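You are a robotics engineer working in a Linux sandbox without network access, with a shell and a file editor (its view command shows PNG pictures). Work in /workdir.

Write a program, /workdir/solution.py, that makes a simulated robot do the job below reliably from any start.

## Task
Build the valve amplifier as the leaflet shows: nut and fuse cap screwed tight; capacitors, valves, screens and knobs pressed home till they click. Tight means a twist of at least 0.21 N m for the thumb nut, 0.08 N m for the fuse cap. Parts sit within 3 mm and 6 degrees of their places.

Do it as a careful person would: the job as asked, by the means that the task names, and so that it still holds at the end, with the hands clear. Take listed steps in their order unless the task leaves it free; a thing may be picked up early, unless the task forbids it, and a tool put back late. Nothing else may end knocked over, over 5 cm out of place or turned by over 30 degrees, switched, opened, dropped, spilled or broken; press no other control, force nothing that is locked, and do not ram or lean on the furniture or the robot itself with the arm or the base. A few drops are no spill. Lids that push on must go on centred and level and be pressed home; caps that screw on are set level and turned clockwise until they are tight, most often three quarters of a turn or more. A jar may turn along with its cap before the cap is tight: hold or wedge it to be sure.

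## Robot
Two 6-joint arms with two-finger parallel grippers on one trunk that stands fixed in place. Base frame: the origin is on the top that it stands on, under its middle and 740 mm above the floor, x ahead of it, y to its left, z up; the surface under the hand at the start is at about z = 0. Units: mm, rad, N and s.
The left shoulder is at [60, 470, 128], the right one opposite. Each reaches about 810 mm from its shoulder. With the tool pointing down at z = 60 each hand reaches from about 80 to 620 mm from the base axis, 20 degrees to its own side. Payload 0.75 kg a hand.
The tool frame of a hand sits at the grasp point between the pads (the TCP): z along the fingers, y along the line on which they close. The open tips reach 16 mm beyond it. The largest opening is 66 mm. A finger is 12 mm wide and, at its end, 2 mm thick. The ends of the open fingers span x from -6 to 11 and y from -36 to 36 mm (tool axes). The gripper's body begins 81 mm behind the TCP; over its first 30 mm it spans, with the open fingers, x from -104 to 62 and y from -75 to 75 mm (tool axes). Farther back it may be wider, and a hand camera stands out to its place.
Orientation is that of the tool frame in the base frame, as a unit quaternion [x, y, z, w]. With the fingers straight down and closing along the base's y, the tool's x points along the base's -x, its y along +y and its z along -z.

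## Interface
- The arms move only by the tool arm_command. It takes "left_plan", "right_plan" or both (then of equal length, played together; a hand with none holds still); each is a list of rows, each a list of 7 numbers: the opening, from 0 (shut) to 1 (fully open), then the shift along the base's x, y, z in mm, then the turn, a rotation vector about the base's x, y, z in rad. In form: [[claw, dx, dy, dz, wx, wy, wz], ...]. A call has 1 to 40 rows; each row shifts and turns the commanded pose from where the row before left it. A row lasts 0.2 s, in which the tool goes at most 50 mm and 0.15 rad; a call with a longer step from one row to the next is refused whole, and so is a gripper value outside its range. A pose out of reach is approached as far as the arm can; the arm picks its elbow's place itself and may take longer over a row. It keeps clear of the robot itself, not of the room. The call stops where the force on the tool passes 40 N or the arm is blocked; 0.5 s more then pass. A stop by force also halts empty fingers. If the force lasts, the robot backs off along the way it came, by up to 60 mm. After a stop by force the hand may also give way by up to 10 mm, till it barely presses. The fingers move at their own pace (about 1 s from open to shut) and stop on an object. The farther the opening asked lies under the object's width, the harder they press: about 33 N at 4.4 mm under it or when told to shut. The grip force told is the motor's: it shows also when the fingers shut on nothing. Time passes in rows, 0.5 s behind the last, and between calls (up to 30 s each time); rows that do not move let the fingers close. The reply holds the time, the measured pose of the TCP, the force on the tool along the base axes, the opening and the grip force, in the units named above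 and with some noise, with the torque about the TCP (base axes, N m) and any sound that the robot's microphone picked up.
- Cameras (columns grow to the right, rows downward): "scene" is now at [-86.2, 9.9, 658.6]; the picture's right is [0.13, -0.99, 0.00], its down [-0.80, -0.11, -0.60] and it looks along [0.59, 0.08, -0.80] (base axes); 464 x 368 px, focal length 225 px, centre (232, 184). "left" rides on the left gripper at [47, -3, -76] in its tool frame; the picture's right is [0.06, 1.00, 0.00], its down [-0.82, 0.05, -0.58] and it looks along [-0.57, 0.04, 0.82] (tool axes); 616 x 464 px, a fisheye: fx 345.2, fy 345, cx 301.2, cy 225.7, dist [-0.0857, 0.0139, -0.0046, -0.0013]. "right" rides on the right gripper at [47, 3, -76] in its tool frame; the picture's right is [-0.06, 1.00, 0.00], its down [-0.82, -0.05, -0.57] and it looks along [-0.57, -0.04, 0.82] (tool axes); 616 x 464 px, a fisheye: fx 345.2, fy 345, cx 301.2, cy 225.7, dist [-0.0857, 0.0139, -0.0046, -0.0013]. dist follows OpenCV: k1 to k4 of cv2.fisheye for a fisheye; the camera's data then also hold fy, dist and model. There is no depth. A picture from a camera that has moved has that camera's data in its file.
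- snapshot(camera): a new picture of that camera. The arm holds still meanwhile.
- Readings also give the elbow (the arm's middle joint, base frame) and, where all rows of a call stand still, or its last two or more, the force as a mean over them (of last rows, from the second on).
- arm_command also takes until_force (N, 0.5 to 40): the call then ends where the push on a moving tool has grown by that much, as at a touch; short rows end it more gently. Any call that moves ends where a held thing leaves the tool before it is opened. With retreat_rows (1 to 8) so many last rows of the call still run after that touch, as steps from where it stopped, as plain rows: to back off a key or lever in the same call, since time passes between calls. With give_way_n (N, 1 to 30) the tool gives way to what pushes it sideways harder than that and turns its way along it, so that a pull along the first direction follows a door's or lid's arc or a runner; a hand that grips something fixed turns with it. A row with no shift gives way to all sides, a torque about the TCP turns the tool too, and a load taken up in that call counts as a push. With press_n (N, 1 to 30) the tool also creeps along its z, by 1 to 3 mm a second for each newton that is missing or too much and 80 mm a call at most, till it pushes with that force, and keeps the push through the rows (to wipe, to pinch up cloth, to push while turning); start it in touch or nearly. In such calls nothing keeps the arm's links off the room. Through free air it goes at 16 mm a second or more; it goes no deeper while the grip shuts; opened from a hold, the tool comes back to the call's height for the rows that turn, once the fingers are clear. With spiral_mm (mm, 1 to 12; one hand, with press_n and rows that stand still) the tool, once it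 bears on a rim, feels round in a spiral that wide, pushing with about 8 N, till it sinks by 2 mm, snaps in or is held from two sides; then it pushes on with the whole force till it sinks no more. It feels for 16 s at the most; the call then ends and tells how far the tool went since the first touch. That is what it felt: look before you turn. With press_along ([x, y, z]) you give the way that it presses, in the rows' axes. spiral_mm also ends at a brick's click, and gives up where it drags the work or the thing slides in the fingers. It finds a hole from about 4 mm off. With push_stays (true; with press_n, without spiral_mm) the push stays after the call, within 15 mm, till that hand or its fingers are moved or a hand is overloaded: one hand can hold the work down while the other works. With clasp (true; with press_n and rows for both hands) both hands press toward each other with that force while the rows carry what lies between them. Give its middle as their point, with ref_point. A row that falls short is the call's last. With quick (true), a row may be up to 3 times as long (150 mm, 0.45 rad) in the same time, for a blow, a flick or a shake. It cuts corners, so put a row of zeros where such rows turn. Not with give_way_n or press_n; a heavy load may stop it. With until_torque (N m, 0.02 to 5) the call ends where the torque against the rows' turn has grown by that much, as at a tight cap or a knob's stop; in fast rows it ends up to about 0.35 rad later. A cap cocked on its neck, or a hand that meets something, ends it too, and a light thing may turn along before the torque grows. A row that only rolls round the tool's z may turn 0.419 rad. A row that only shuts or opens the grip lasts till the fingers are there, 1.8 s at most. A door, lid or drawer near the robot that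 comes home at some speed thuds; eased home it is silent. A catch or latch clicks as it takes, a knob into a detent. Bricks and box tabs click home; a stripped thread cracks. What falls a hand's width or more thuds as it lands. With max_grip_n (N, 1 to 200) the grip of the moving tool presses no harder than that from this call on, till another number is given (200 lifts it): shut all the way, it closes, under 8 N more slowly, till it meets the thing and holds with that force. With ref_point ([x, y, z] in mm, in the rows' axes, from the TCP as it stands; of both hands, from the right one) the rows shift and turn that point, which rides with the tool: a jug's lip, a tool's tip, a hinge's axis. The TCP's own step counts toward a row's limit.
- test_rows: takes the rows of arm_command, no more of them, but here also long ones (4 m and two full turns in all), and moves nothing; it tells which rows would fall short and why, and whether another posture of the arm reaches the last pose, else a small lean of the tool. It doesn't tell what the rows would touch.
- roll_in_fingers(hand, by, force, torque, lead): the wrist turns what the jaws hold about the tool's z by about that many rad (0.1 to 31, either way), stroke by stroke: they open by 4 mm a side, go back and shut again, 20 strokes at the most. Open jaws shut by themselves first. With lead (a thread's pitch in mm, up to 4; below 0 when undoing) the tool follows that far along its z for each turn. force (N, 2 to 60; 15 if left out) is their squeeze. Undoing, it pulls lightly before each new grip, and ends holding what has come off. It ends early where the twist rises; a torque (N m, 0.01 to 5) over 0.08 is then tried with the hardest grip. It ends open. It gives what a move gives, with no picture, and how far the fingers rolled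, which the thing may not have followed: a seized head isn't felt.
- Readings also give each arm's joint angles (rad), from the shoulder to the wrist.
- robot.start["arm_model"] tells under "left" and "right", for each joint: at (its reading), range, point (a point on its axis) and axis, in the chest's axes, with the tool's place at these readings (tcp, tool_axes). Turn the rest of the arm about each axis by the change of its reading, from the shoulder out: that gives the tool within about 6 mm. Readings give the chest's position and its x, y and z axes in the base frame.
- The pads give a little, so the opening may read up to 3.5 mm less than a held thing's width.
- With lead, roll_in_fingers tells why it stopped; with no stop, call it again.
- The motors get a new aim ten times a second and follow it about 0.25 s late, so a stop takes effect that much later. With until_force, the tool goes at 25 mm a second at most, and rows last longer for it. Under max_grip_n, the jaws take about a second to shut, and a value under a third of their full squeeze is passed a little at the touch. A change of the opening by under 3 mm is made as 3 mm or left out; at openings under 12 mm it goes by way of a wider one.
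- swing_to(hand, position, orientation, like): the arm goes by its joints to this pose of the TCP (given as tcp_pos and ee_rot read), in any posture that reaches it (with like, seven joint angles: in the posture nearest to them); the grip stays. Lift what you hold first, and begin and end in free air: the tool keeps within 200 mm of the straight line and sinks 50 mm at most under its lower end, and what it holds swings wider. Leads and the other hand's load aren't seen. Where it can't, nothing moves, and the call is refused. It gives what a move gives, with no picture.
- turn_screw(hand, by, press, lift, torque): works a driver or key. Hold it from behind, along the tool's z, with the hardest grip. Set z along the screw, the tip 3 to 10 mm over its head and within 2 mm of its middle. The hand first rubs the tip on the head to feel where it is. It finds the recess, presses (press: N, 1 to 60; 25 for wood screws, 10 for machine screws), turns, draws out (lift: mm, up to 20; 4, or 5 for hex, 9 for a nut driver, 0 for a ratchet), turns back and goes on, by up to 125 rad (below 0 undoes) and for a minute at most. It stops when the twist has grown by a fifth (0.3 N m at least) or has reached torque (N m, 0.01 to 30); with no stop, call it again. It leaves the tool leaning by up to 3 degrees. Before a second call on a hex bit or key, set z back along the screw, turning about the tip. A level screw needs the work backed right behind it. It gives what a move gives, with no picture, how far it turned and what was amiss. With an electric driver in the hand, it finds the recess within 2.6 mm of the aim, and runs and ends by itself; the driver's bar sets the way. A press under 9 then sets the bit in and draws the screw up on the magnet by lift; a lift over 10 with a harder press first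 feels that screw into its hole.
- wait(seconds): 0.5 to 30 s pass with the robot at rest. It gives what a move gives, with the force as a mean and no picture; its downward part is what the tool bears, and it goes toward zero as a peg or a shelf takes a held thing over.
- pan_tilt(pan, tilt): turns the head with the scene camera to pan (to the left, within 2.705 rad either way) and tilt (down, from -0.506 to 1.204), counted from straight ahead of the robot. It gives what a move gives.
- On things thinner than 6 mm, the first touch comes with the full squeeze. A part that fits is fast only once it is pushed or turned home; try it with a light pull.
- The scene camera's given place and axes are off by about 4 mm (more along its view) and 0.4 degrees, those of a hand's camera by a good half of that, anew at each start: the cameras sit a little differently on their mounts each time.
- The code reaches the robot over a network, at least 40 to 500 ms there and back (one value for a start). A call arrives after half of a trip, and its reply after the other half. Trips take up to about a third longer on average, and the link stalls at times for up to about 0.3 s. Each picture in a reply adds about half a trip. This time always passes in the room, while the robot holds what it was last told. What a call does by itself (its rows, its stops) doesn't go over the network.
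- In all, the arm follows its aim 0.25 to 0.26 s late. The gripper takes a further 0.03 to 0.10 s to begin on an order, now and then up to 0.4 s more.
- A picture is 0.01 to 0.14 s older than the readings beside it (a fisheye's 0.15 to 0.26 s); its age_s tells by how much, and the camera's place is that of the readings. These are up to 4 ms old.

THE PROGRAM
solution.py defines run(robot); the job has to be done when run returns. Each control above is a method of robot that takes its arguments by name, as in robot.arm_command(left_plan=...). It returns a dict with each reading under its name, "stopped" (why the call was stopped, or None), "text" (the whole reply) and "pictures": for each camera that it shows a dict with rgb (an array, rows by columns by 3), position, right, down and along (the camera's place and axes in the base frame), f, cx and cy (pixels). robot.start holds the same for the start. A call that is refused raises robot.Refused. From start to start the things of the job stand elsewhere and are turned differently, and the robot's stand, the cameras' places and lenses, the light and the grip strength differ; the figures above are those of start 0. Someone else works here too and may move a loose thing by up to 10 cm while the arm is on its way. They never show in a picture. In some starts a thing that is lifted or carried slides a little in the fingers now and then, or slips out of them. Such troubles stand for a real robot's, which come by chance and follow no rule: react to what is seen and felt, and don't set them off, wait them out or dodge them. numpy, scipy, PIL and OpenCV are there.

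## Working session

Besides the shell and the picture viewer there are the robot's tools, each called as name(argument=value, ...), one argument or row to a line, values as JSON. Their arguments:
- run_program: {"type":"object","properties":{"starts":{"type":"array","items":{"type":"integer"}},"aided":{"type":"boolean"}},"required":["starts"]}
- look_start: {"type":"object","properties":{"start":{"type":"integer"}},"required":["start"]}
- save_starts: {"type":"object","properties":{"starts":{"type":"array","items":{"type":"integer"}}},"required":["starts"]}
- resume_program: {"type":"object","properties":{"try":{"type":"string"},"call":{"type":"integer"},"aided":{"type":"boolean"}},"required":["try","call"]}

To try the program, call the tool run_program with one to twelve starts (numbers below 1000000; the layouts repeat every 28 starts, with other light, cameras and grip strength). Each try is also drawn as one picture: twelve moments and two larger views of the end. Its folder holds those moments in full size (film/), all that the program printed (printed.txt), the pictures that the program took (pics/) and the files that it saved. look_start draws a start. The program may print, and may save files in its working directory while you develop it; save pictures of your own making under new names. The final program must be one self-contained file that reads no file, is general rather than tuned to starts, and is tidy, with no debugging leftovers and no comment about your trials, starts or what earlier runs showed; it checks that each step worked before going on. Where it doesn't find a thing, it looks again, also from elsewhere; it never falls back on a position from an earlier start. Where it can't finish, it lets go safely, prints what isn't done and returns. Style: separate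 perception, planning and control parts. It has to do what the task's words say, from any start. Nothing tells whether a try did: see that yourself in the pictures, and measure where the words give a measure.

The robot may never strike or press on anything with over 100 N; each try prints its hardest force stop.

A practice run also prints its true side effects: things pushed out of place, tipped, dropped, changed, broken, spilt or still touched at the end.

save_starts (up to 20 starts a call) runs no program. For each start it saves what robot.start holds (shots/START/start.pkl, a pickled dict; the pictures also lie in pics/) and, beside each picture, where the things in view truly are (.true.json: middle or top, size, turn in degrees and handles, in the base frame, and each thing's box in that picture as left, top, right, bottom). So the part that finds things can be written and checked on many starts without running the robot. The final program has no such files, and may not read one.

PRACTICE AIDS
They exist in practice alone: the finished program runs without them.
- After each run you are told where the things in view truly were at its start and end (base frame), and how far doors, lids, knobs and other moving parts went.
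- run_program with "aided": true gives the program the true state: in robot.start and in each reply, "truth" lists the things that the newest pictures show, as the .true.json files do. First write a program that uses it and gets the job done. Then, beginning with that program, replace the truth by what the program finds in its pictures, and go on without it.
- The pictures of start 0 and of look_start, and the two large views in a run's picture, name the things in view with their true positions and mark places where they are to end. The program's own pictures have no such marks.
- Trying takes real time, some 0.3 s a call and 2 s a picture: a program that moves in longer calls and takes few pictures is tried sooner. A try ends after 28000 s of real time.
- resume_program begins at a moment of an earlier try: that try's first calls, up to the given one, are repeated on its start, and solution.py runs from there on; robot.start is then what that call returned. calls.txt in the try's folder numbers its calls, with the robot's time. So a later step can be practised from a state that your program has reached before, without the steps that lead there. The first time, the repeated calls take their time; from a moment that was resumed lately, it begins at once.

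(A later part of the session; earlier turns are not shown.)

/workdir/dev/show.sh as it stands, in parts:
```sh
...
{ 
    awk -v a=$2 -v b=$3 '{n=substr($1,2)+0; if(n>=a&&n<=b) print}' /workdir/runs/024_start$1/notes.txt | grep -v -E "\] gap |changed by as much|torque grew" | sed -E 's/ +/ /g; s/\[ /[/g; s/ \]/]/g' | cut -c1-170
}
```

run_program(
  starts=[364,367,369,373,374,376,379,380,384,386,389,391],
  aided=true,
)

```text
start 364: the program ran to its end; ended at 2496 s after 1102 calls; force stops 0; side effects: none; picture: runs/025_start364/film.png
truly, at the start (base frame, mm): amplifier chassis middle [348.0, 50.0, 46.0], turned -90.0 degrees; ring transformer middle [305.0, 281.0, 15.0], turned -163.0 degrees; clamp disc middle [333.0, 503.0, 6.0], turned -27.0 degrees; fuse middle [368.0, -166.0, 20.0], turned -111.0 degrees; thumb nut middle [416.0, -222.0, 7.0], turned 70.0 degrees; blue capacitor middle [147.0, 90.0, 15.0], turned -35.0 degrees; blue capacitor middle [451.0, -152.0, 15.0], turned 165.0 degrees; red rectifier valve middle [221.0, -144.0, 13.0], turned 112.0 degrees; large black valve middle [598.0, 455.0, 16.0], turned 178.0 degrees; large black valve middle [409.0, 277.0, 16.0], turned 124.0 degrees; small green valve middle [514.0, 365.0, 10.0], turned -3.0 degrees; valve screen middle [107.0, -8.0, 15.0], turned 62.0 degrees; small green valve middle [358.0, -254.0, 10.0], turned -146.0 degrees; valve screen middle [171.0, 355.0, 15.0], turned -126.0 degrees; small green valve middle [223.0, 435.0, 10.0], turned 142.0 degrees; valve screen middle [537.0, -203.0, 15.0], turned 108.0 degrees
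truly, at the end (base frame, mm): amplifier chassis middle [347.0, 49.0, 46.0], turned -90.0 degrees; ring transformer middle [407.0, 157.0, 55.0], turned 167.0 degrees; clamp disc middle [408.0, 157.0, 75.0], turned 146.0 degrees; thumb nut middle [408.0, 157.0, 88.0], turned 90.0 degrees; blue capacitor middle [408.0, 4.0, 63.0], turned -86.0 degrees; blue capacitor middle [409.0, 69.0, 63.0], turned 132.0 degrees; red rectifier valve middle [342.0, 183.0, 71.0], turned -81.0 degrees; large black valve middle [340.0, -86.0, 80.0], turned 118.0 degrees; large black valve middle [340.0, -30.0, 80.0], turned 144.0 degrees; small green valve middle [341.0, 129.0, 63.0], turned 101.0 degrees; valve screen middle [341.0, 129.0, 66.0], turned -35.0 degrees; small green valve middle [341.0, 77.0, 63.0], turned -127.0 degrees; valve screen middle [341.0, 77.0, 66.0], turned -155.0 degrees; valve screen middle [341.0, 25.0, 66.0], turned -137.0 degrees; red knob middle [281.0, 120.0, 50.0], turned 121.0 degrees; blue knob middle [281.0, 50.0, 50.0], turned 44.0 degrees
The amplifier is built.

start 367: the program ran to its end; ended at 2323 s after 999 calls; force stops 1, the hardest at 40 N; side effects: none; picture: runs/025_start367/film.png
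truly, at the start (base frame, mm): amplifier chassis middle [298.0, 0.0, 46.0], turned -90.0 degrees; ring transformer middle [601.0, 290.0, 15.0], turned -89.0 degrees; clamp disc middle [177.0, 319.0, 6.0], turned 179.0 degrees; fuse middle [269.0, -200.0, 20.0], turned -89.0 degrees; thumb nut middle [458.0, -306.0, 7.0], turned 173.0 degrees; blue capacitor middle [354.0, -230.0, 15.0], turned 114.0 degrees; blue capacitor middle [249.0, -267.0, 15.0], turned 4.0 degrees; red rectifier valve middle [463.0, -242.0, 13.0], turned -7.0 degrees; large black valve middle [346.0, 302.0, 16.0], turned -23.0 degrees; large black valve middle [55.0, 128.0, 16.0], turned -122.0 degrees; small green valve middle [435.0, 64.0, 10.0], turned -115.0 degrees; valve screen middle [361.0, -335.0, 15.0], turned -95.0 degrees; small green valve middle [83.0, -202.0, 10.0], turned -115.0 degrees; valve screen middle [466.0, 409.0, 15.0], turned -60.0 degrees; small green valve middle [269.0, 390.0, 10.0], turned -142.0 degrees; valve screen middle [272.0, -365.0, 15.0], turned -125.0 degrees
truly, at the end (base frame, mm): amplifier chassis middle [298.0, 0.0, 46.0], turned -90.0 degrees; ring transformer middle [358.0, 108.0, 55.0], turned 69.0 degrees; clamp disc middle [359.0, 108.0, 75.0], turned 162.0 degrees; thumb nut middle [358.0, 108.0, 88.0], turned -127.0 degrees; blue capacitor middle [360.0, 20.0, 63.0], turned -50.0 degrees; blue capacitor middle [360.0, -45.0, 63.0], turned -30.0 degrees; red rectifier valve middle [292.0, 134.0, 71.0], turned -117.0 degrees; large black valve middle [292.0, -135.0, 80.0], turned -40.0 degrees; large black valve middle [292.0, -79.0, 80.0], turned -1.0 degrees; small green valve middle [292.0, 80.0, 63.0], turned -73.0 degrees; valve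 screen middle [292.0, 80.0, 66.0], turned -108.0 degrees; small green valve middle [292.0, 28.0, 63.0], turned 6.0 degrees; valve screen middle [292.0, 28.0, 66.0], turned -79.0 degrees; valve screen middle [292.0, -24.0, 66.0], turned -5.0 degrees; red knob middle [232.0, 70.0, 50.0], turned -88.0 degrees; blue knob middle [232.0, 0.0, 50.0], turned -148.0 degrees
The amplifier is built.

start 369: the program ran to its end; ended at 2672 s after 1271 calls; force stops 0; side effects: none; picture: runs/025_start369/film.png
truly, at the start (base frame, mm): amplifier chassis middle [379.0, 64.0, 46.0], turned -86.0 degrees; ring transformer middle [550.0, 350.0, 15.0], turned 9.0 degrees; clamp disc middle [345.0, 311.0, 6.0], turned 82.0 degrees; fuse middle [307.0, -145.0, 20.0], turned -94.0 degrees; thumb nut middle [226.0, -127.0, 7.0], turned -131.0 degrees; blue capacitor middle [254.0, -204.0, 15.0], turned 101.0 degrees; blue capacitor middle [376.0, -252.0, 15.0], turned 41.0 degrees; red rectifier valve middle [406.0, -169.0, 13.0], turned 88.0 degrees; large black valve middle [163.0, 222.0, 16.0], turned 6.0 degrees; large black valve middle [251.0, 444.0, 16.0], turned 71.0 degrees; small green valve middle [343.0, 402.0, 10.0], turned -152.0 degrees; valve screen middle [277.0, -287.0, 15.0], turned 134.0 degrees; small green valve middle [544.0, -341.0, 10.0], turned -22.0 degrees; valve screen middle [495.0, 445.0, 15.0], turned 11.0 degrees; small green valve middle [237.0, 347.0, 10.0], turned 106.0 degrees; valve screen middle [449.0, -292.0, 15.0], turned 93.0 degrees
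truly, at the end (base frame, mm): amplifier chassis middle [379.0, 64.0, 46.0], turned -86.0 degrees; ring transformer middle [432.0, 175.0, 55.0], turned -108.0 degrees; clamp disc middle [432.0, 176.0, 75.0], turned 46.0 degrees; thumb nut middle [431.0, 175.0, 88.0], turned -109.0 degrees; blue capacitor middle [443.0, 23.0, 63.0], turned 80.0 degrees; blue capacitor middle [439.0, 88.0, 63.0], turned 15.0 degrees; red rectifier valve middle [364.0, 197.0, 71.0], turned -36.0 degrees; large black valve middle [378.0, -16.0, 80.0], turned -19.0 degrees; large black valve middle [381.0, -72.0, 80.0], turned -20.0 degrees; valve screen middle [367.0, 143.0, 66.0], turned -30.0 degrees; valve screen middle [371.0, 91.0, 66.0], turned -35.0 degrees; valve screen middle [374.0, 39.0, 66.0], turned -34.0 degrees; red knob middle [308.0, 129.0, 50.0], turned 36.0 degrees; blue knob middle [313.0, 59.0, 50.0], turned 160.0 degrees; yellow knob middle [317.0, -11.0, 50.0], turned -164.0 degrees; fuse cap middle [448.0, -50.0, 64.0], turned 58.0 degrees
The amplifier is built.

start 373: the program ran to its end; ended at 2226 s after 1125 calls; force stops 1, the hardest at 40 N; side effects: none; picture: runs/025_start373/film.png
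truly, at the start (base frame, mm): amplifier chassis middle [235.0, 74.0, 46.0], turned 2.0 degrees; ring transformer middle [358.0, 274.0, 15.0], turned -121.0 degrees; clamp disc middle [225.0, 264.0, 6.0], turned 164.0 degrees; fuse middle [363.0, -186.0, 20.0], turned -126.0 degrees; thumb nut middle [437.0, -277.0, 7.0], turned -100.0 degrees; blue capacitor middle [468.0, -48.0, 15.0], turned 93.0 degrees; blue capacitor middle [501.0, -140.0, 15.0], turned 6.0 degrees; red rectifier valve middle [160.0, -121.0, 13.0], turned -1.0 degrees; large black valve middle [599.0, 378.0, 16.0], turned 14.0 degrees; large black valve middle [389.0, 366.0, 16.0], turned -147.0 degrees; small green valve middle [295.0, 434.0, 10.0], turned -71.0 degrees; valve screen middle [263.0, -292.0, 15.0], turned 71.0 degrees; small green valve middle [327.0, -92.0, 10.0], turned 103.0 degrees; valve screen middle [495.0, 385.0, 15.0], turned -54.0 degrees; small green valve middle [494.0, 198.0, 10.0], turned 121.0 degrees; valve screen middle [421.0, -143.0, 15.0], turned -90.0 degrees
truly, at the end (base frame, mm): amplifier chassis middle [235.0, 74.0, 46.0], turned 2.0 degrees; ring transformer middle [125.0, 130.0, 55.0], turned -170.0 degrees; clamp disc middle [124.0, 130.0, 75.0], turned 136.0 degrees; thumb nut middle [125.0, 131.0, 88.0], turned -81.0 degrees; blue capacitor middle [213.0, 135.0, 63.0], turned -111.0 degrees; blue capacitor middle [278.0, 137.0, 63.0], turned -48.0 degrees; red rectifier valve middle [101.0, 64.0, 71.0], turned 14.0 degrees; large black valve middle [370.0, 72.0, 80.0], turned -112.0 degrees; large black valve middle [314.0, 71.0, 80.0], turned 1.0 degrees; valve screen middle [155.0, 66.0, 66.0], turned 89.0 degrees; small green valve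 middle [155.0, 66.0, 63.0], turned -22.0 degrees; valve screen middle [207.0, 67.0, 66.0], turned -39.0 degrees; small green valve middle [207.0, 67.0, 63.0], turned -21.0 degrees; valve screen middle [259.0, 69.0, 66.0], turned 6.0 degrees; red knob middle [167.0, 6.0, 50.0], turned -109.0 degrees; blue knob middle [237.0, 8.0, 50.0], turned 162.0 degrees
The amplifier is built.

start 374: the program ran to its end; ended at 3057 s after 1309 calls; force stops 0; side effects: none; picture: runs/025_start374/film.png
truly, at the start (base frame, mm): amplifier chassis middle [291.0, 70.0, 46.0], turned 2.0 degrees; ring transformer middle [422.0, 300.0, 15.0], turned -106.0 degrees; clamp disc middle [256.0, 338.0, 6.0], turned 168.0 degrees; fuse middle [333.0, -92.0, 20.0], turned -60.0 degrees; thumb nut middle [660.0, -237.0, 7.0], turned -7.0 degrees; blue capacitor middle [189.0, -123.0, 15.0], turned 70.0 degrees; blue capacitor middle [308.0, -236.0, 15.0], turned -115.0 degrees; red rectifier valve middle [428.0, -100.0, 13.0], turned -41.0 degrees; large black valve middle [316.0, 482.0, 16.0], turned 118.0 degrees; large black valve middle [420.0, 384.0, 16.0], turned -4.0 degrees; small green valve middle [658.0, 318.0, 10.0], turned 173.0 degrees; valve screen middle [103.0, -289.0, 15.0], turned 53.0 degrees; small green valve middle [470.0, -241.0, 10.0], turned -57.0 degrees; valve screen middle [72.0, 142.0, 15.0], turned 39.0 degrees; small green valve middle [339.0, 277.0, 10.0], turned 22.0 degrees; valve screen middle [577.0, -248.0, 15.0], turned 164.0 degrees
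truly, at the end (base frame, mm): amplifier chassis middle [291.0, 70.0, 46.0], turned 2.0 degrees; ring transformer middle [181.0, 127.0, 55.0], turned -150.0 degrees; clamp disc middle [182.0, 128.0, 75.0], turned 130.0 degrees; thumb nut middle [182.0, 127.0, 88.0], turned 103.0 degrees; blue capacitor middle [270.0, 131.0, 63.0], turned -81.0 degrees; blue capacitor middle [335.0, 133.0, 63.0], turned -92.0 degrees; red rectifier valve middle [158.0, 60.0, 71.0], turned -58.0 degrees; large black valve middle [426.0, 68.0, 80.0], turned -134.0 degrees; large black valve middle [370.0, 66.0, 80.0], turned -41.0 degrees; small green valve middle [658.0, 318.0, 10.0], turned 173.0 degrees; valve screen middle [161.0, -13.0, 55.0], turned 78.0 degrees; small green valve middle [264.0, 63.0, 63.0], turned -21.0 degrees; valve screen middle [264.0, 63.0, 66.0], turned -80.0 degrees; small green valve middle [212.0, 62.0, 63.0], turned -57.0 degrees; valve screen middle [153.0, 29.0, 54.0], turned 111.0 degrees; red knob middle [223.0, 2.0, 50.0], turned -171.0 degrees
GIVEN UP V4 no green valve is to be seen where a hand gets at it
GIVEN UP screen V2 the valve screen is not where it was
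GIVEN UP screen V4 no valve screen is to be seen where a hand gets at it
The amplifier is built.

start 376: the program ran to its end; ended at 2222 s after 946 calls; force stops 0; side effects: none; picture: runs/025_start376/film.png
truly, at the start (base frame, mm): amplifier chassis middle [200.0, 192.0, 46.0], turned 2.0 degrees; ring transformer middle [306.0, 457.0, 15.0], turned 42.0 degrees; clamp disc middle [242.0, 372.0, 6.0], turned 84.0 degrees; fuse middle [229.0, -4.0, 20.0], turned -97.0 degrees; thumb nut middle [347.0, -245.0, 7.0], turned 11.0 degrees; blue capacitor middle [435.0, 208.0, 15.0], turned 135.0 degrees; blue capacitor middle [202.0, -238.0, 15.0], turned 147.0 degrees; red rectifier valve middle [403.0, -20.0, 13.0], turned 121.0 degrees; large black valve middle [627.0, 432.0, 16.0], turned -108.0 degrees; large black valve middle [238.0, 558.0, 16.0], turned -43.0 degrees; small green valve middle [451.0, 94.0, 10.0], turned 129.0 degrees; valve screen middle [445.0, -251.0, 15.0], turned 0.0 degrees; small green valve middle [135.0, 14.0, 10.0], turned 28.0 degrees; valve screen middle [393.0, 405.0, 15.0], turned 144.0 degrees; small green valve middle [469.0, 298.0, 10.0], turned -153.0 degrees; valve screen middle [461.0, 0.0, 15.0], turned 107.0 degrees
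truly, at the end (base frame, mm): amplifier chassis middle [200.0, 192.0, 46.0], turned 2.0 degrees; ring transformer middle [90.0, 248.0, 55.0], turned -37.0 degrees; clamp disc middle [91.0, 248.0, 75.0], turned 34.0 degrees; fuse middle [323.0, 231.0, 43.0], turned 15.0 degrees; thumb nut middle [90.0, 248.0, 88.0], turned 6.0 degrees; blue capacitor middle [178.0, 253.0, 63.0], turned -149.0 degrees; blue capacitor middle [243.0, 256.0, 63.0], turned -162.0 degrees; red rectifier valve middle [67.0, 181.0, 71.0], turned -42.0 degrees; large black valve middle [335.0, 192.0, 80.0], turned -34.0 degrees; large black valve middle [279.0, 189.0, 80.0], turned -59.0 degrees; valve screen middle [121.0, 183.0, 66.0], turned -15.0 degrees; valve screen middle [173.0, 185.0, 66.0], turned 0.0 degrees; valve screen middle [224.0, 187.0, 66.0], turned -44.0 degrees; red knob middle [133.0, 123.0, 50.0], turned -29.0 degrees; blue knob middle [203.0, 126.0, 50.0], turned 104.0 degrees; yellow knob middle [273.0, 129.0, 50.0], turned 37.0 degrees
The amplifier is built.

start 379: the program ran to its end; ended at 2423 s after 1218 calls; force stops 0; side effects: none; picture: runs/025_start379/film.png
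truly, at the start (base frame, mm): amplifier chassis middle [394.0, 44.0, 46.0], turned -90.0 degrees; ring transformer middle [571.0, 356.0, 15.0], turned 174.0 degrees; clamp disc middle [339.0, 263.0, 6.0], turned 88.0 degrees; fuse middle [257.0, -116.0, 20.0], turned -107.0 degrees; thumb nut middle [182.0, -314.0, 7.0], turned 172.0 degrees; blue capacitor middle [502.0, -184.0, 15.0], turned 58.0 degrees; blue capacitor middle [423.0, -317.0, 15.0], turned -50.0 degrees; red rectifier valve middle [226.0, -42.0, 13.0], turned -117.0 degrees; large black valve middle [465.0, 276.0, 16.0], turned 85.0 degrees; large black valve middle [129.0, 126.0, 16.0], turned -67.0 degrees; small green valve middle [511.0, 392.0, 10.0], turned 98.0 degrees; valve screen middle [325.0, -257.0, 15.0], turned 64.0 degrees; small green valve middle [510.0, -239.0, 10.0], turned 6.0 degrees; valve screen middle [118.0, 292.0, 15.0], turned 121.0 degrees; small green valve middle [211.0, 182.0, 10.0], turned -76.0 degrees; valve screen middle [591.0, -169.0, 15.0], turned -179.0 degrees
truly, at the end (base frame, mm): amplifier chassis middle [394.0, 44.0, 46.0], turned -90.0 degrees; ring transformer middle [455.0, 152.0, 55.0], turned 38.0 degrees; clamp disc middle [455.0, 151.0, 75.0], turned 63.0 degrees; thumb nut middle [454.0, 152.0, 88.0], turned 165.0 degrees; blue capacitor middle [456.0, 64.0, 63.0], turned -143.0 degrees; blue capacitor middle [456.0, -1.0, 63.0], turned -34.0 degrees; red rectifier valve middle [389.0, 178.0, 71.0], turned -178.0 degrees; large black valve middle [387.0, -91.0, 80.0], turned 145.0 degrees; large black valve middle [388.0, -35.0, 80.0], turned -135.0 degrees; small green valve middle [388.0, 20.0, 63.0], turned -1.0 degrees; valve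 screen middle [388.0, 124.0, 66.0], turned 87.0 degrees; small green valve middle [388.0, 72.0, 63.0], turned 30.0 degrees; valve screen middle [388.0, 72.0, 66.0], turned 47.0 degrees; small green valve middle [388.0, 124.0, 63.0], turned -84.0 degrees; valve screen middle [591.0, -169.0, 15.0], turned -179.0 degrees; red knob middle [328.0, 114.0, 50.0], turned -161.0 degrees
GIVEN UP screen V4 no valve screen is to be seen where a hand gets at it
The amplifier is built.

start 380: the program ran to its end; ended at 1924 s after 965 calls; force stops 0; side effects: none; picture: runs/025_start380/film.png
truly, at the start (base frame, mm): amplifier chassis middle [348.0, 50.0, 46.0], turned -90.0 degrees; ring transformer middle [571.0, 433.0, 15.0], turned 69.0 degrees; clamp disc middle [85.0, 157.0, 6.0], turned -159.0 degrees; fuse middle [209.0, -92.0, 20.0], turned -63.0 degrees; thumb nut middle [417.0, -253.0, 7.0], turned 107.0 degrees; blue capacitor middle [203.0, -195.0, 15.0], turned -143.0 degrees; blue capacitor middle [104.0, -280.0, 15.0], turned -49.0 degrees; red rectifier valve middle [519.0, -259.0, 13.0], turned -105.0 degrees; large black valve middle [244.0, 260.0, 16.0], turned 126.0 degrees; large black valve middle [445.0, 295.0, 16.0], turned 112.0 degrees; small green valve middle [374.0, 478.0, 10.0], turned -148.0 degrees; valve screen middle [291.0, -336.0, 15.0], turned -28.0 degrees; small green valve middle [454.0, -184.0, 10.0], turned -116.0 degrees; valve screen middle [342.0, 306.0, 15.0], turned -137.0 degrees; small green valve middle [243.0, 339.0, 10.0], turned -152.0 degrees; valve screen middle [449.0, -344.0, 15.0], turned 21.0 degrees
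truly, at the end (base frame, mm): amplifier chassis middle [348.0, 50.0, 46.0], turned -90.0 degrees; ring transformer middle [407.0, 158.0, 55.0], turned 8.0 degrees; clamp disc middle [408.0, 158.0, 75.0], turned -144.0 degrees; thumb nut middle [408.0, 158.0, 88.0], turned 164.0 degrees; blue capacitor middle [410.0, 70.0, 63.0], turned -37.0 degrees; blue capacitor middle [410.0, 5.0, 63.0], turned 93.0 degrees; red rectifier valve middle [342.0, 184.0, 71.0], turned -34.0 degrees; large black valve middle [342.0, -29.0, 80.0], turned 18.0 degrees; large black valve middle [342.0, -85.0, 80.0], turned 1.0 degrees; valve screen middle [342.0, 130.0, 66.0], turned -53.0 degrees; valve screen middle [342.0, 78.0, 66.0], turned -26.0 degrees; valve screen middle [342.0, 26.0, 66.0], turned -47.0 degrees; red knob middle [282.0, 120.0, 50.0], turned -161.0 degrees; blue knob middle [282.0, 50.0, 50.0], turned 147.0 degrees; yellow knob middle [282.0, -20.0, 50.0], turned -55.0 degrees; fuse cap middle [410.0, -68.0, 64.0], turned -42.0 degrees
The amplifier is built.

start 384: the program ran to its end; ended at 2032 s after 1009 calls; force stops 0; side effects: none; picture: runs/025_start384/film.png
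truly, at the start (base frame, mm): amplifier chassis middle [348.0, 50.0, 46.0], turned -90.0 degrees; ring transformer middle [653.0, 347.0, 15.0], turned -46.0 degrees; clamp disc middle [374.0, 304.0, 6.0], turned -117.0 degrees; fuse middle [326.0, -149.0, 20.0], turned -94.0 degrees; thumb nut middle [507.0, -406.0, 7.0], turned -77.0 degrees; blue capacitor middle [240.0, -205.0, 15.0], turned 102.0 degrees; blue capacitor middle [166.0, -4.0, 15.0], turned 67.0 degrees; red rectifier valve middle [358.0, -237.0, 13.0], turned 173.0 degrees; large black valve middle [410.0, 395.0, 16.0], turned 136.0 degrees; large black valve middle [93.0, 309.0, 16.0], turned 143.0 degrees; small green valve middle [484.0, 158.0, 10.0], turned 90.0 degrees; valve screen middle [295.0, -315.0, 15.0], turned 158.0 degrees; small green valve middle [400.0, -151.0, 10.0], turned 168.0 degrees; valve screen middle [103.0, 148.0, 15.0], turned -77.0 degrees; small green valve middle [514.0, 328.0, 10.0], turned 16.0 degrees; valve screen middle [102.0, -238.0, 15.0], turned 43.0 degrees
truly, at the end (base frame, mm): amplifier chassis middle [348.0, 50.0, 46.0], turned -90.0 degrees; ring transformer middle [408.0, 157.0, 55.0], turned 103.0 degrees; clamp disc middle [408.0, 159.0, 75.0], turned -45.0 degrees; thumb nut middle [408.0, 158.0, 88.0], turned -72.0 degrees; blue capacitor middle [410.0, 5.0, 63.0], turned 132.0 degrees; blue capacitor middle [410.0, 70.0, 63.0], turned -53.0 degrees; red rectifier valve middle [342.0, 184.0, 71.0], turned -35.0 degrees; large black valve middle [341.0, -85.0, 80.0], turned -29.0 degrees; large black valve middle [342.0, -29.0, 80.0], turned 30.0 degrees; valve screen middle [342.0, 130.0, 66.0], turned -10.0 degrees; valve screen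 middle [342.0, 78.0, 66.0], turned -59.0 degrees; valve screen middle [342.0, 26.0, 66.0], turned -45.0 degrees; red knob middle [282.0, 120.0, 50.0], turned 107.0 degrees; blue knob middle [282.0, 50.0, 50.0], turned 18.0 degrees; yellow knob middle [282.0, -20.0, 50.0], turned 88.0 degrees; fuse cap middle [410.0, -68.0, 64.0], turned 116.0 degrees
The amplifier is built.

start 386: the program ran to its end; ended at 3150 s after 1384 calls; force stops 0; side effects: none; picture: runs/025_start386/film.png
truly, at the start (base frame, mm): amplifier chassis middle [298.0, 0.0, 46.0], turned -90.0 degrees; ring transformer middle [162.0, 304.0, 15.0], turned -106.0 degrees; clamp disc middle [299.0, 320.0, 6.0], turned 115.0 degrees; fuse middle [252.0, -206.0, 20.0], turned -102.0 degrees; thumb nut middle [431.0, -316.0, 7.0], turned -86.0 degrees; blue capacitor middle [224.0, -264.0, 15.0], turned -87.0 degrees; blue capacitor middle [135.0, 29.0, 15.0], turned -45.0 degrees; red rectifier valve middle [340.0, -208.0, 13.0], turned -146.0 degrees; large black valve middle [475.0, 426.0, 16.0], turned -52.0 degrees; large black valve middle [344.0, 231.0, 16.0], turned -95.0 degrees; small green valve middle [455.0, 257.0, 10.0], turned -90.0 degrees; valve screen middle [502.0, -289.0, 15.0], turned 166.0 degrees; small green valve middle [410.0, -193.0, 10.0], turned -70.0 degrees; valve screen middle [61.0, 135.0, 15.0], turned 43.0 degrees; small green valve middle [586.0, 241.0, 10.0], turned 81.0 degrees; valve screen middle [324.0, -286.0, 15.0], turned 72.0 degrees
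truly, at the end (base frame, mm): amplifier chassis middle [298.0, 0.0, 46.0], turned -90.0 degrees; ring transformer middle [358.0, 108.0, 55.0], turned -96.0 degrees; clamp disc middle [359.0, 109.0, 75.0], turned 115.0 degrees; thumb nut middle [358.0, 108.0, 88.0], turned -2.0 degrees; blue capacitor middle [360.0, -45.0, 63.0], turned 98.0 degrees; blue capacitor middle [360.0, 20.0, 63.0], turned -110.0 degrees; red rectifier valve middle [292.0, 134.0, 71.0], turned -37.0 degrees; large black valve middle [292.0, -135.0, 80.0], turned 119.0 degrees; large black valve middle [292.0, -79.0, 80.0], turned 1.0 degrees; small green valve middle [292.0, 80.0, 63.0], turned -68.0 degrees; valve screen middle [292.0, 80.0, 66.0], turned -47.0 degrees; small green valve middle [292.0, 28.0, 63.0], turned 158.0 degrees; valve screen middle [292.0, 28.0, 66.0], turned -75.0 degrees; valve screen middle [292.0, -24.0, 66.0], turned -127.0 degrees; red knob middle [232.0, 70.0, 50.0], turned -168.0 degrees; blue knob middle [232.0, 0.0, 50.0], turned -106.0 degrees
The amplifier is built.

start 389: the program ran to its end; ended at 2970 s after 1483 calls; force stops 1, the hardest at 41 N; side effects: none; picture: runs/025_start389/film.png
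truly, at the start (base frame, mm): amplifier chassis middle [327.0, 293.0, 46.0], turned 96.0 degrees; ring transformer middle [412.0, 577.0, 15.0], turned -98.0 degrees; clamp disc middle [326.0, 723.0, 6.0], turned -9.0 degrees; fuse middle [305.0, 92.0, 20.0], turned -88.0 degrees; thumb nut middle [444.0, -155.0, 7.0], turned -12.0 degrees; blue capacitor middle [557.0, -62.0, 15.0], turned -166.0 degrees; blue capacitor middle [307.0, 30.0, 15.0], turned 137.0 degrees; red rectifier valve middle [294.0, -61.0, 13.0], turned -170.0 degrees; large black valve middle [520.0, 581.0, 16.0], turned -27.0 degrees; large black valve middle [177.0, 563.0, 16.0], turned 6.0 degrees; small green valve middle [482.0, 306.0, 10.0], turned 137.0 degrees; valve screen middle [512.0, 12.0, 15.0], turned -12.0 degrees; small green valve middle [244.0, 34.0, 10.0], turned -6.0 degrees; valve screen middle [677.0, 612.0, 15.0], turned 149.0 degrees; small green valve middle [586.0, 676.0, 10.0], turned -47.0 degrees; valve screen middle [469.0, -71.0, 15.0], turned -87.0 degrees
truly, at the end (base frame, mm): amplifier chassis middle [327.0, 293.0, 46.0], turned 96.0 degrees; ring transformer middle [279.0, 179.0, 55.0], turned -137.0 degrees; clamp disc middle [278.0, 180.0, 75.0], turned -78.0 degrees; thumb nut middle [279.0, 179.0, 88.0], turned 33.0 degrees; blue capacitor middle [261.0, 331.0, 63.0], turned -55.0 degrees; blue capacitor middle [267.0, 267.0, 63.0], turned -151.0 degrees; red rectifier valve middle [347.0, 160.0, 71.0], turned 30.0 degrees; large black valve middle [319.0, 428.0, 80.0], turned -56.0 degrees; large black valve middle [325.0, 372.0, 80.0], turned -39.0 degrees; valve screen middle [341.0, 214.0, 66.0], turned -117.0 degrees; small green valve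 middle [336.0, 266.0, 63.0], turned -60.0 degrees; valve screen middle [364.0, 235.0, 54.0], turned 25.0 degrees; valve screen middle [330.0, 317.0, 66.0], turned -127.0 degrees; red knob middle [400.0, 230.0, 50.0], turned -167.0 degrees; blue knob middle [393.0, 300.0, 50.0], turned -132.0 degrees; yellow knob middle [385.0, 370.0, 50.0], turned 136.0 degrees
GIVEN UP screen V3 no valve screen is to be seen where a hand gets at it
The amplifier is built.

start 391: the program ran to its end; ended at 4201 s after 2380 calls; force stops 0; side effects: va power0 is still touched; picture: runs/025_start391/film.png
truly, at the start (base frame, mm): amplifier chassis middle [303.0, 144.0, 46.0], turned 176.0 degrees; ring transformer middle [310.0, 311.0, 15.0], turned -151.0 degrees; clamp disc middle [454.0, 393.0, 6.0], turned 180.0 degrees; fuse middle [269.0, -38.0, 20.0], turned -71.0 degrees; thumb nut middle [331.0, 2.0, 7.0], turned -9.0 degrees; blue capacitor middle [389.0, -84.0, 15.0], turned -173.0 degrees; blue capacitor middle [414.0, -223.0, 15.0], turned -88.0 degrees; red rectifier valve middle [157.0, -59.0, 13.0], turned -57.0 degrees; large black valve middle [95.0, 327.0, 16.0], turned -75.0 degrees; large black valve middle [370.0, 541.0, 16.0], turned -89.0 degrees; small green valve middle [275.0, 415.0, 10.0], turned -33.0 degrees; valve screen middle [437.0, -148.0, 15.0], turned -161.0 degrees; small green valve middle [393.0, -291.0, 10.0], turned 106.0 degrees; valve screen middle [207.0, 516.0, 15.0], turned 178.0 degrees; small green valve middle [297.0, 566.0, 10.0], turned -100.0 degrees; valve screen middle [571.0, -128.0, 15.0], turned -143.0 degrees
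truly, at the end (base frame, mm): amplifier chassis middle [304.0, 143.0, 46.0], turned 176.0 degrees; ring transformer middle [407.0, 76.0, 55.0], turned -66.0 degrees; clamp disc middle [406.0, 76.0, 75.0], turned -109.0 degrees; fuse middle [181.0, 90.0, 56.0], turned -44.0 degrees; thumb nut middle [407.0, 76.0, 88.0], turned 88.0 degrees; blue capacitor middle [319.0, 80.0, 63.0], turned 31.0 degrees; blue capacitor middle [254.0, 85.0, 63.0], turned -27.0 degrees; red rectifier valve middle [438.0, 140.0, 71.0], turned -39.0 degrees; large black valve middle [59.0, 140.0, 48.0], turned -41.0 degrees; large black valve middle [370.0, 541.0, 16.0], turned -89.0 degrees; valve screen middle [384.0, 144.0, 66.0], turned 37.0 degrees; valve screen middle [332.0, 148.0, 66.0], turned 29.0 degrees; valve screen middle [280.0, 151.0, 66.0], turned 80.0 degrees; red knob middle [500.0, -237.0, 10.0], turned 29.0 degrees; yellow knob middle [342.0, -186.0, 10.0], turned -142.0 degrees; fuse cap middle [321.0, 224.0, 53.0], turned 85.0 degrees
aceback (most recent call last):
  File "solution.py", line 2438, in do
    job.deliver()
    ~~~~~~~~~~~^^
  File "solution.py", line 2265, in deliver
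    self.insert()
    ~~~~~~~~~~~^^
  File "solution.py", line 2533, in insert
    _insert(self)
    ~~~~~~~^^^^^^
  File "solution.py", line 2261, in insert
    raise Trouble(f"the {self.kind.name} does not go into its place")
<run_path>.Trouble: the black valve does not go into its place

During handling of the above exception, another exception occurred:

Traceback (most recent call last):
  File "solution.py", line 2518, in build
    try: _build(self)
         ~~~~~~^^^^^^
  File "solution.py", line 2468, in build
    undone.remove(self.fill_one([seat for seat in undone if seat.kind is undone[0].kind]))
                  ~~~~~~~~~~~~~^^^^^^^^^^^^^^^^^^^^^^^^^^^^^^^^^^^^^^^^^^^^^^^^^^^^^^^^^^
  File "solution.py", line 2527, in fill_one
    try: return _fill(self,seats)
                ~~~~~^^^^^^^^^^^^
  File "solution.py", line 2458, in fill_one
    if self.do(seat):
       ~~~~~~~^^^^^^
  File "solution.py", line 2449, in do
    job.back_out()
    ~~~~~~~~~~~~^^
  File "solution.py", line 2138, in back_out
    self.set_down(self.source, self.move.take)
    ~~~~~~~~~~~~~^^^^^^^^^^^^^^^^^^^^^^^^^^^^^
  File "solution.py", line 2117, in set_down
    hand.settle(shifted(goal, UP * 14), 1 if self.kind is FUSE else 4, 4)
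    ~~~~~~~~~~~^^^^^^^^^^^^^^^^^^^^^^^^^^^^^^^^^^^^^^^^^^^^^^^^^^^^^^^^^^
  File "solution.py", line 1749, in settle
    self.correct(shifted(goal, -UP * miss[2] * (abs(miss[2]) < upwards)))
    ~~~~~~~~~~~~^^^^^^^^^^^^^^^^^^^^^^^^^^^^^^^^^^^^^^^^^^^^^^^^^^^^^^^^^
  File "solution.py", line 1741, in correct
    return self.go(goal, speed, rest, **options)
           ~~~~~~~^^^^^^^^^^^^^^^^^^^^^^^^^^^^^^
  File "solution.py", line 1736, in go
    return self.send(self.rows_through([self.aim, taut]) + self.rows_through([taut, end], pace) + self.still(rest), **options)
           ~~~~~~~~~^^^^^^^^^^^^^^^^^^^^^^^^^^^^^^^^^^^^^^^^^^^^^^^^^^^^^^^^^^^^^^^^^^^^^^^^^^^^^^^^^^^^^^^^^^^^^^^^^^^^^^^^^^
  File "solution.py", line 2542, in send
    return _send(self,rows,**o)
  File "solution.py", line 1703, in send
    reply = self.rig.call("arm_command", **{self.side + "_plan": [row.tolist() for row in now]}, **options)
  File "solution.py", line 2504, in call
    if r.get('t',0)>4200: raise RuntimeError('too long')
                          ^^^^^^^^^^^^^^^^^^^^^^^^^^^^^^
RuntimeError: too long

CRASH
```

```bash
cd /workdir/runs; for d in 025_start*; do echo "== $d"; grep -a "TROUBLE\|GIVEN\|EXERC\|search\|ON TOP\|TRAVEL STOP" $d/notes.txt | cut -c1-150 | head -24; done
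```

```text
== 025_start364
[668 1591s] TRAVEL STOP 22
[683 1616s] TROUBLE the fingers do not get down beside the valve screen
[689 1627s] TRAVEL STOP 22
[700 1645s] TROUBLE the fingers do not get down beside the valve screen
[706 1657s] TRAVEL STOP 22
[725 1686s] TROUBLE the fingers do not get down beside the valve screen
[840 1937s] search red valve 150 [(([ 174.5, -109.7,   13. ]), 'lying', np.float64(0.6))]
[840 1937s] TROUBLE the red valve is not where it was
== 025_start367
[430 1082s] EXERCISE drop [441.1  78.8  67.1]
[432 1086s] TROUBLE exercise: slipped
[439 1096s] search green valve 150 [(([436.1,  55. ,  10. ]), 'lying', np.float64(0.56))]
[576 1382s] EXERCISE drop [284.5 398.5  61.6]
[578 1386s] TROUBLE exercise: slipped
[585 1397s] search green valve 150 [(([265.8, 384.2,  10. ]), 'lying', np.float64(0.63))]
[669 1587s] ON TOP
== 025_start369
[658 1479s] TROUBLE the left hand does not get where it is to be
[739 1635s] ON TOP
[1065 2278s] TROUBLE the black valve does not go into its place
== 025_start373
[120 256s] TROUBLE the part has slipped out of the fingers
[128 271s] search thumb nut 150 [(([  82.1, -100.2,   14. ]), 'lying', np.float64(0.55))]
[652 1384s] ON TOP
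[696 1466s] ON TOP
== 025_start374
[223 574s] EXERCISE fuse
[223 574s] TROUBLE exercise
[475 1126s] TROUBLE no hand gets at the green valve
[475 1126s] TROUBLE no green valve is to be seen where a hand gets at it
[504 1198s] search green valve 2000 [(([662. , 312.5,  10. ]), 'lying', np.float64(0.3))]
[504 1198s] TROUBLE no green valve is to be seen where a hand gets at it
[536 1285s] search green valve 2000 [(([662., 312.,  10.]), 'lying', np.float64(0.51))]
[536 1285s] TROUBLE no green valve is to be seen where a hand gets at it
[568 1375s] search green valve 2000 [(([660.1, 311.5,  10. ]), 'lying', np.float64(0.38))]
[568 1375s] TROUBLE no green valve is to be seen where a hand gets at it
[598 1461s] search green valve 2000 [(([661.6, 309.9,  10. ]), 'lying', np.float64(0.41))]
[598 1461s] TROUBLE no green valve is to be seen where a hand gets at it
[598 1461s] GIVEN UP V4 no green valve is to be seen where a hand gets at it
[639 1556s] ON TOP
[707 1698s] EXERCISE drop [201.3 -29.2 162.5]
[709 1702s] TROUBLE exercise: slipped
[716 1710s] search valve screen 150 [(([ 488.3, -135.2,   14.5]), 'lying', np.float64(0.29))]
[781 1846s] ON TOP
[801 1888s] EXERCISE drop [250.9  59.8 180.9]
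[803 1892s] TROUBLE exercise: slipped
[808 1899s] search valve screen 150 []
[808 1899s] TROUBLE no valve screen is to be seen where a hand gets at it
[839 1973s] search valve screen 2000 []
[839 1973s] TROUBLE no valve screen is to be seen where a hand gets at it
== 025_start376
[57 162s] TROUBLE the ring transformer is not in the fingers
[68 179s] search ring transformer 150 [(([356.3, 481.5,  15. ]), 'standing', np.float64(0.49))]
[68 179s] TROUBLE the ring transformer is not where it was
[571 1412s] ON TOP
[642 1571s] ON TOP
== 025_start379
[215 525s] EXERCISE fuse
[215 525s] TROUBLE exercise
[497 1086s] TROUBLE the green valve is not in the fingers
[508 1106s] search green valve 150 [(([ 479. , -174.8,   10. ]), 'lying', np.float64(0.5))]
[508 1106s] TROUBLE the green valve is not where it was
[518 1128s] EXERCISE drop [ 474.2 -213.9   59.4]
[520 1131s] TROUBLE exercise: slipped
[527 1139s] search green valve 150 [(([ 452.8, -204.6,   10. ]), 'lying', np.float64(0.56))]
[679 1403s] EXERCISE drop [125.7 282.4  63.5]
[681 1406s] TROUBLE exercise: slipped
[688 1414s] search valve screen 150 [(([120. , 293.1,  14.5]), 'lying', np.float64(0.82))]
[724 1488s] ON TOP
[849 1699s] TROUBLE no valve screen is to be seen where a hand gets at it
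[876 1755s] search valve screen 2000 []
[876 1755s] TROUBLE no valve screen is to be seen where a hand gets at it
[906 1820s] search valve screen 2000 [(([ 591.7, -164.3,   14.5]), 'lying', np.float64(0.53))]
[906 1820s] TROUBLE no valve screen is to be seen where a hand gets at it
[936 1883s] search valve screen 2000 [(([ 591.3, -163.6,   14.5]), 'lying', np.float64(0.48))]
[936 1883s] TROUBLE no valve screen is to be seen where a hand gets at it
[968 1951s] search valve screen 2000 [(([ 594.5, -162.5,   14.5]), 'lying', np.float64(0.46))]
[968 1951s] TROUBLE no valve screen is to be seen where a hand gets at it
[998 2017s] search valve screen 2000 []
[998 2017s] TROUBLE no valve screen is to be seen where a hand gets at it
[998 2017s] GIVEN UP screen V4 no valve screen is to be seen where a hand gets at it
== 025_start380
[610 1274s] ON TOP
== 025_start384
[621 1326s] ON TOP
[701 1476s] ON TOP
== 025_start386
[57 184s] TROUBLE the ring transformer is not in the fingers
[68 204s] search ring transformer 150 [(([ 77.1, 318.5,  15. ]), 'standing', np.float64(0.67))]
[68 204s] TROUBLE the ring transformer is not where it was
[80 231s] TROUBLE the fingers do not get down beside the ring transformer
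[290 761s] EXERCISE drop [241.4 398.1  68.2]
[292 764s] TROUBLE exercise: slipped
[299 775s] search fuse cap 150 [(([226.1, 371.2,  11. ]), 'lying', np.float64(0.68))]
[655 1626s] EXERCISE drop [ 63.9 136.5  67.2]
[657 1630s] TROUBLE exercise: slipped
[664 1641s] search valve screen 150 [(([ 78.9, 148.3,  14.5]), 'lying', np.float64(0.66))]
[668 1656s] TRAVEL STOP 22
[670 1659s] TRAVEL STOP 45
[672 1661s] TRAVEL STOP 70
[673 1662s] TROUBLE the right arm finds no free way
[679 1673s] TRAVEL STOP 22
[681 1676s] TRAVEL STOP 45
[683 1678s] TRAVEL STOP 70
[684 1679s] TROUBLE the right arm finds no free way
[724 1770s] ON TOP
[817 1971s] ON TOP
[1253 2880s] TROUBLE the black valve does not go into its place
== 025_start389
[218 532s] EXERCISE fuse
[218 532s] TROUBLE exercise
[427 955s] EXERCISE drop [403.9 535.6  77.8]
[429 958s] TROUBLE exercise: slipped
[436 966s] search green valve 150 [(([372.6, 512.8,  10. ]), 'lying', np.float64(0.58))]
[709 1466s] ON TOP
[726 1496s] EXERCISE drop [338.5 263.3 177.9]
[728 1500s] TROUBLE exercise: slipped
[733 1508s] search valve screen 150 []
[786 1620s] ON TOP
[882 1772s] ON TOP
[945 1896s] search valve screen 2000 [(([507.3, 378.5,  26. ]), 'upside down', np.float64(0.23))]
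[952 1919s] search valve screen 150 []
[952 1919s] TROUBLE the valve screen is not where it was
[979 1980s] search valve screen 2000 []
[979 1980s] TROUBLE no valve screen is to be seen where a hand gets at it
[1009 2051s] search valve screen 2000 [(([ 414.8, -254.3,   14.5]), 'lying', np.float64(0.17))]
[1015 2077s] search valve screen 150 []
[1015 2077s] TROUBLE the valve screen is not where it was
[1052 2150s] search valve screen 2000 []
[1052 2150s] TROUBLE no valve screen is to be seen where a hand gets at it
[1094 2248s] search valve screen 2000 []
[1094 2248s] TROUBLE no valve screen is to be seen where a hand gets at it
[1130 2334s] search valve screen 2000 []
== 025_start391
[211 509s] EXERCISE fuse
[211 509s] TROUBLE exercise
[255 578s] EXERCISE drop [317.6 224.4 105.6]
[257 582s] TROUBLE exercise: slipped
[262 587s] search fuse cap 150 []
[293 660s] search fuse cap 2000 []
[293 660s] TROUBLE no fuse cap is to be seen where a hand gets at it
[321 737s] search fuse cap 2000 []
[321 737s] TROUBLE no fuse cap is to be seen where a hand gets at it
[353 814s] search fuse cap 2000 []
[353 814s] TROUBLE no fuse cap is to be seen where a hand gets at it
[385 901s] search fuse cap 2000 []
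[385 901s] TROUBLE no fuse cap is to be seen where a hand gets at it
[419 985s] search fuse cap 2000 []
[419 985s] TROUBLE no fuse cap is to be seen where a hand gets at it
[419 985s] GIVEN UP fuse cap no fuse cap is to be seen where a hand gets at it
[467 1100s] TROUBLE the capacitor is not in the fingers
[478 1120s] search capacitor 150 [(([ 331.7, -240.9,   15. ]), 'lying', np.float64(0.58))]
[478 1120s] TROUBLE the capacitor is not where it was
[624 1378s] ON TOP
[816 1748s] EXERCISE drop [ 458.2 -126.8   62. ]
[818 1751s] TROUBLE exercise: slipped
[825 1759s] search valve screen 150 [(([ 462.4, -136.6,   14.5]), 'lying', np.float64(0.62))]
[870 1857s] ON TOP
```

```bash
cd /workdir/dev; cat show.sh; sed -i 's/024_start/${B:-025}_start/' show.sh; . ./show.sh; grep -an "=====" ../runs/025_start376/notes.txt | head -6; awk '/===== fuse$/,/===== C1/' ../runs/025_start376/notes.txt | cut -c1-190
```

```text
show () 
{ 
    awk -v a=$2 -v b=$3 '{n=substr($1,2)+0; if(n>=a&&n<=b) print}' /workdir/runs/024_start$1/notes.txt | grep -v -E "\] gap |changed by as much|torque grew" | sed -E 's/ +/ /g; s/\[ /[/g; s/ \]/]/g' | cut -c1-170
}
2:[51 120s] ===== transformer
28:[87 218s] ===== clamp disc
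44:[107 255s] ===== thumb nut
129:[209 578s] ===== fuse
158:[244 645s] ===== fuse cap
211:[308 834s] ===== C1
[209 578s] ===== fuse
[211 584s] look fuse stand standing fit 0.82 view 1.00 way 0.00 0.00 moved [0.8 1.8 0. ] turn 0.00
[211 584s] plan left 0 0.19 16.00 [226.6  -0.7  18. ] [0. 0. 1.] -> None
[213 589s]    settled 1 [ 0.4 -0.5 -0.7] [0.2 0.2 0.1]
[215 593s] at False [-0.9  0.1 -0.7] [ 0.5 -1.4  3.3]
[216 595s] gap 5.20 of 6.30
[216 595s] taken [ 2.7 -0.8 35.9] [  0.4   0.2 -57.3]
[218 599s] gap 5.20 of 6.30
[220 604s] gap 5.20 of 6.30
[221 604s] in hand 0.81 [-3.6  0.2  1.8  0.  -4.5 -0. ]
[221 604s] track 0.85 shift [-0.3 -2.1 -0.2]
[223 609s]    settled 2 [-0.2 -0.4 -0. ] [ 0.   0.2 -0.1]
[224 612s] first [ 0.7 -1.9 -0.9] [ 1.5 -1.6 12.5]
[224 612s] peck [ 0.7 -1.9 -0.9] [-0.2  0.1] [ 1.5 -1.6 12.5] 5.20 True
[224 612s] gap 5.20 of 6.30
[226 614s] in hand 0.62 [ 0.2  0.   0.  -0.   0.3  0. ]
[226 614s] track 0.84 shift [ 0.2  0.3 -0.4]
[228 618s]    settled 2 [-0.2  0.1 -0.9] [ 0.4  0.1 -0.2]
[229 620s] first [ 1.  -1.8 -1. ] [-1.8  0.5 13.9]
[229 620s] peck [ 1.  -1.8 -1. ] [-0.5  0.2] [-1.8  0.5 13.9] 5.20 True
[229 620s] gap 5.20 of 6.30
[231 623s] in hand 0.72 [ 0.2 -0.1  6.7 -0.  -5.9  0. ]
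[231 623s] track 0.83 shift [-0.2  0.3 -0.3]
[236 633s]    settled 4 [-0.9  0.8  0.1] [0.4 0.  0.4]
[237 635s] first [ 0.1  1.6 -5. ] [ 0.5 -1.1  3.5]
[238 637s] peck [ 0.4  1.3 -7.6] [ 0.2 -0.3] [ 0.6 -1.2  3.6] 5.20 False
[238 637s] gap 5.20 of 6.30
[239 639s] down [ 3.5 -6.3  5.8] [ 4.1 -6.8 18. ] 5.20
[240 640s] down [ 3.7 -7.8  4.3] [ 1.5 -6.2 19.6] 5.20
[244 645s] ===== fuse cap
[246 649s] look fuse cap standing fit 0.75 view 1.00 way 0.00 0.00 moved [ 0.3 -1.4  0. ] turn 0.00
[246 649s] plan left 0 0.19 16.00 [559.7 550.7  13.5] [0. 0. 1.] -> None
[248 654s]    settled 1 [-0.5  1.3  0.4] [ 0.   0.2 -0.1]
[250 658s] at False [-0.5 -0.2  0.4] [1.1 1.  2.8]
[251 660s] gap 21.80 of 22
[251 660s] taken [-0.2 -0.1 23.5] [  0.3  -0.1 -57.3]
[252 662s] gap 21.80 of 22
[254 668s] gap 21.80 of 22
[255 668s] in hand 0.78 [-0.1  0.  -0.  -0.  -0.  -0. ]
[255 668s] track 0.85 shift [ 0.3 -0.1 -0.3]
[256 671s]    settled 1 [ 0.8 -0.4  0.6] [ 0.2 -0.1 -0. ]
[257 673s] over [1.4 0.2 8.8] [ 0.6 -1.4  3.8]
[261 679s]    settled 4 [-0.1  0.6 -0.6] [0.2 0.  0.1]
[262 682s] first [ 0.1 -0.1 -2.3] [ 2.5 -3.6 11.5]
[262 682s] peck [ 0.1 -0.1 -2.3] [-0. -0.] [ 2.5 -3.6 11.5] 21.80 True
[262 682s] gap 21.80 of 22
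[263 682s] in hand 0.76 [-0.  -0.  -0.3  0.   0.1  0. ]
[263 682s] track 0.79 shift [-0.1  0.1 -0.2]
[263 682s] seen [ 0.2 -0.1 -2.2]
[263 682s] roll range 2.68 -2.72
[265 691s] rolled False [ 4.7 -5.  12. ] [ 0.9 -0.3 55.1] 21.80
[265 691s] turned 2.04 False
[268 701s] track 0.90 shift [ 0.   0.1 -0.2]
[268 701s] centre 0.84 [-0.1  0.7  1. ] from hand [ 2.1 -6.7  9.7]
[272 709s]    settled 4 [-0.2 -0.   0.6] [-0.1 -0.1 -0.1]
[273 711s] regrip 21.80 [-0.5  0.5 25.5]
[275 727s] rolled False [ 0.7 -0.1  2.2] [-0.4 -0.6 52.4] 21.80
[275 727s] turned 7.19 False
[278 737s] track 0.93 shift [-0.2 -0.1 -0.4]
[278 737s] centre 0.77 [-0.4  0.7  0.4] from hand [ 2.1 -1.7  3. ]
[280 741s]    settled 2 [-0.1  0.6 -0.4] [ 0.3 -0.1 -0.2]
[281 743s] regrip 21.80 [-0.   0.5 25.5]
[283 759s] rolled False [ 4.1 -4.7  5.8] [-0.7 -0.6 51. ] 21.60
[283 759s] turned 12.32 False
[286 769s] track 0.97 shift [-0.2  0.1 -0.4]
[286 769s] centre 0.83 [-0.3  0.7  0.4] from hand [ 3.  -3.   3.3]
[291 779s]    settled 4 [-0.2 -0.1 -0.2] [ 0.1 -0.  -0.1]
[292 780s] regrip 21.30 [-0.1  0.2 25.2]
[294 797s] rolled False [ 0.4 -2.9  9.3] [-0.5 -0.1 50.3] 21.30
[294 797s] turned 17.47 False
[297 807s] track 0.96 shift [-0.1  0.2 -0.5]
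[297 807s] centre 0.87 [-0.1  0.5  0.4] from hand [ 1.7 -2.4  3.2]
[298 810s]    settled 1 [-0.2  0.   0.6] [ 0.1  0.2 -0.5]
[299 812s] regrip 21.60 [-0.8  0.  25.2]
[301 822s]     stopped in row 38 (left hand): the torque grew by the amount asked; the commanded pose is now the measured one
[301 822s] rolled True [ 3.8 -3.1  1.8] [-0.3 -0.7 49.6] 21.30
[302 824s]     stopped in row 4 (left hand): the torque grew by the amount asked; the commanded pose is now the measured one
[302 824s] slow 0.10 by 0.004 [ 3.5 -2.5  1.3] [-0.3 -0.6 49.6] 21.30
[303 827s]     stopped in row 6 (left hand): the torque grew by the amount asked; the commanded pose is now the measured one
[303 827s] slow 0.16 by 0.047 [ 3.6 -3.3  1.1] [-0.2 -0.5 49.6] 21.30
[303 827s] turned 22.26 True
[303 827s] TIGHT 22.26
[308 834s] ===== C1
```

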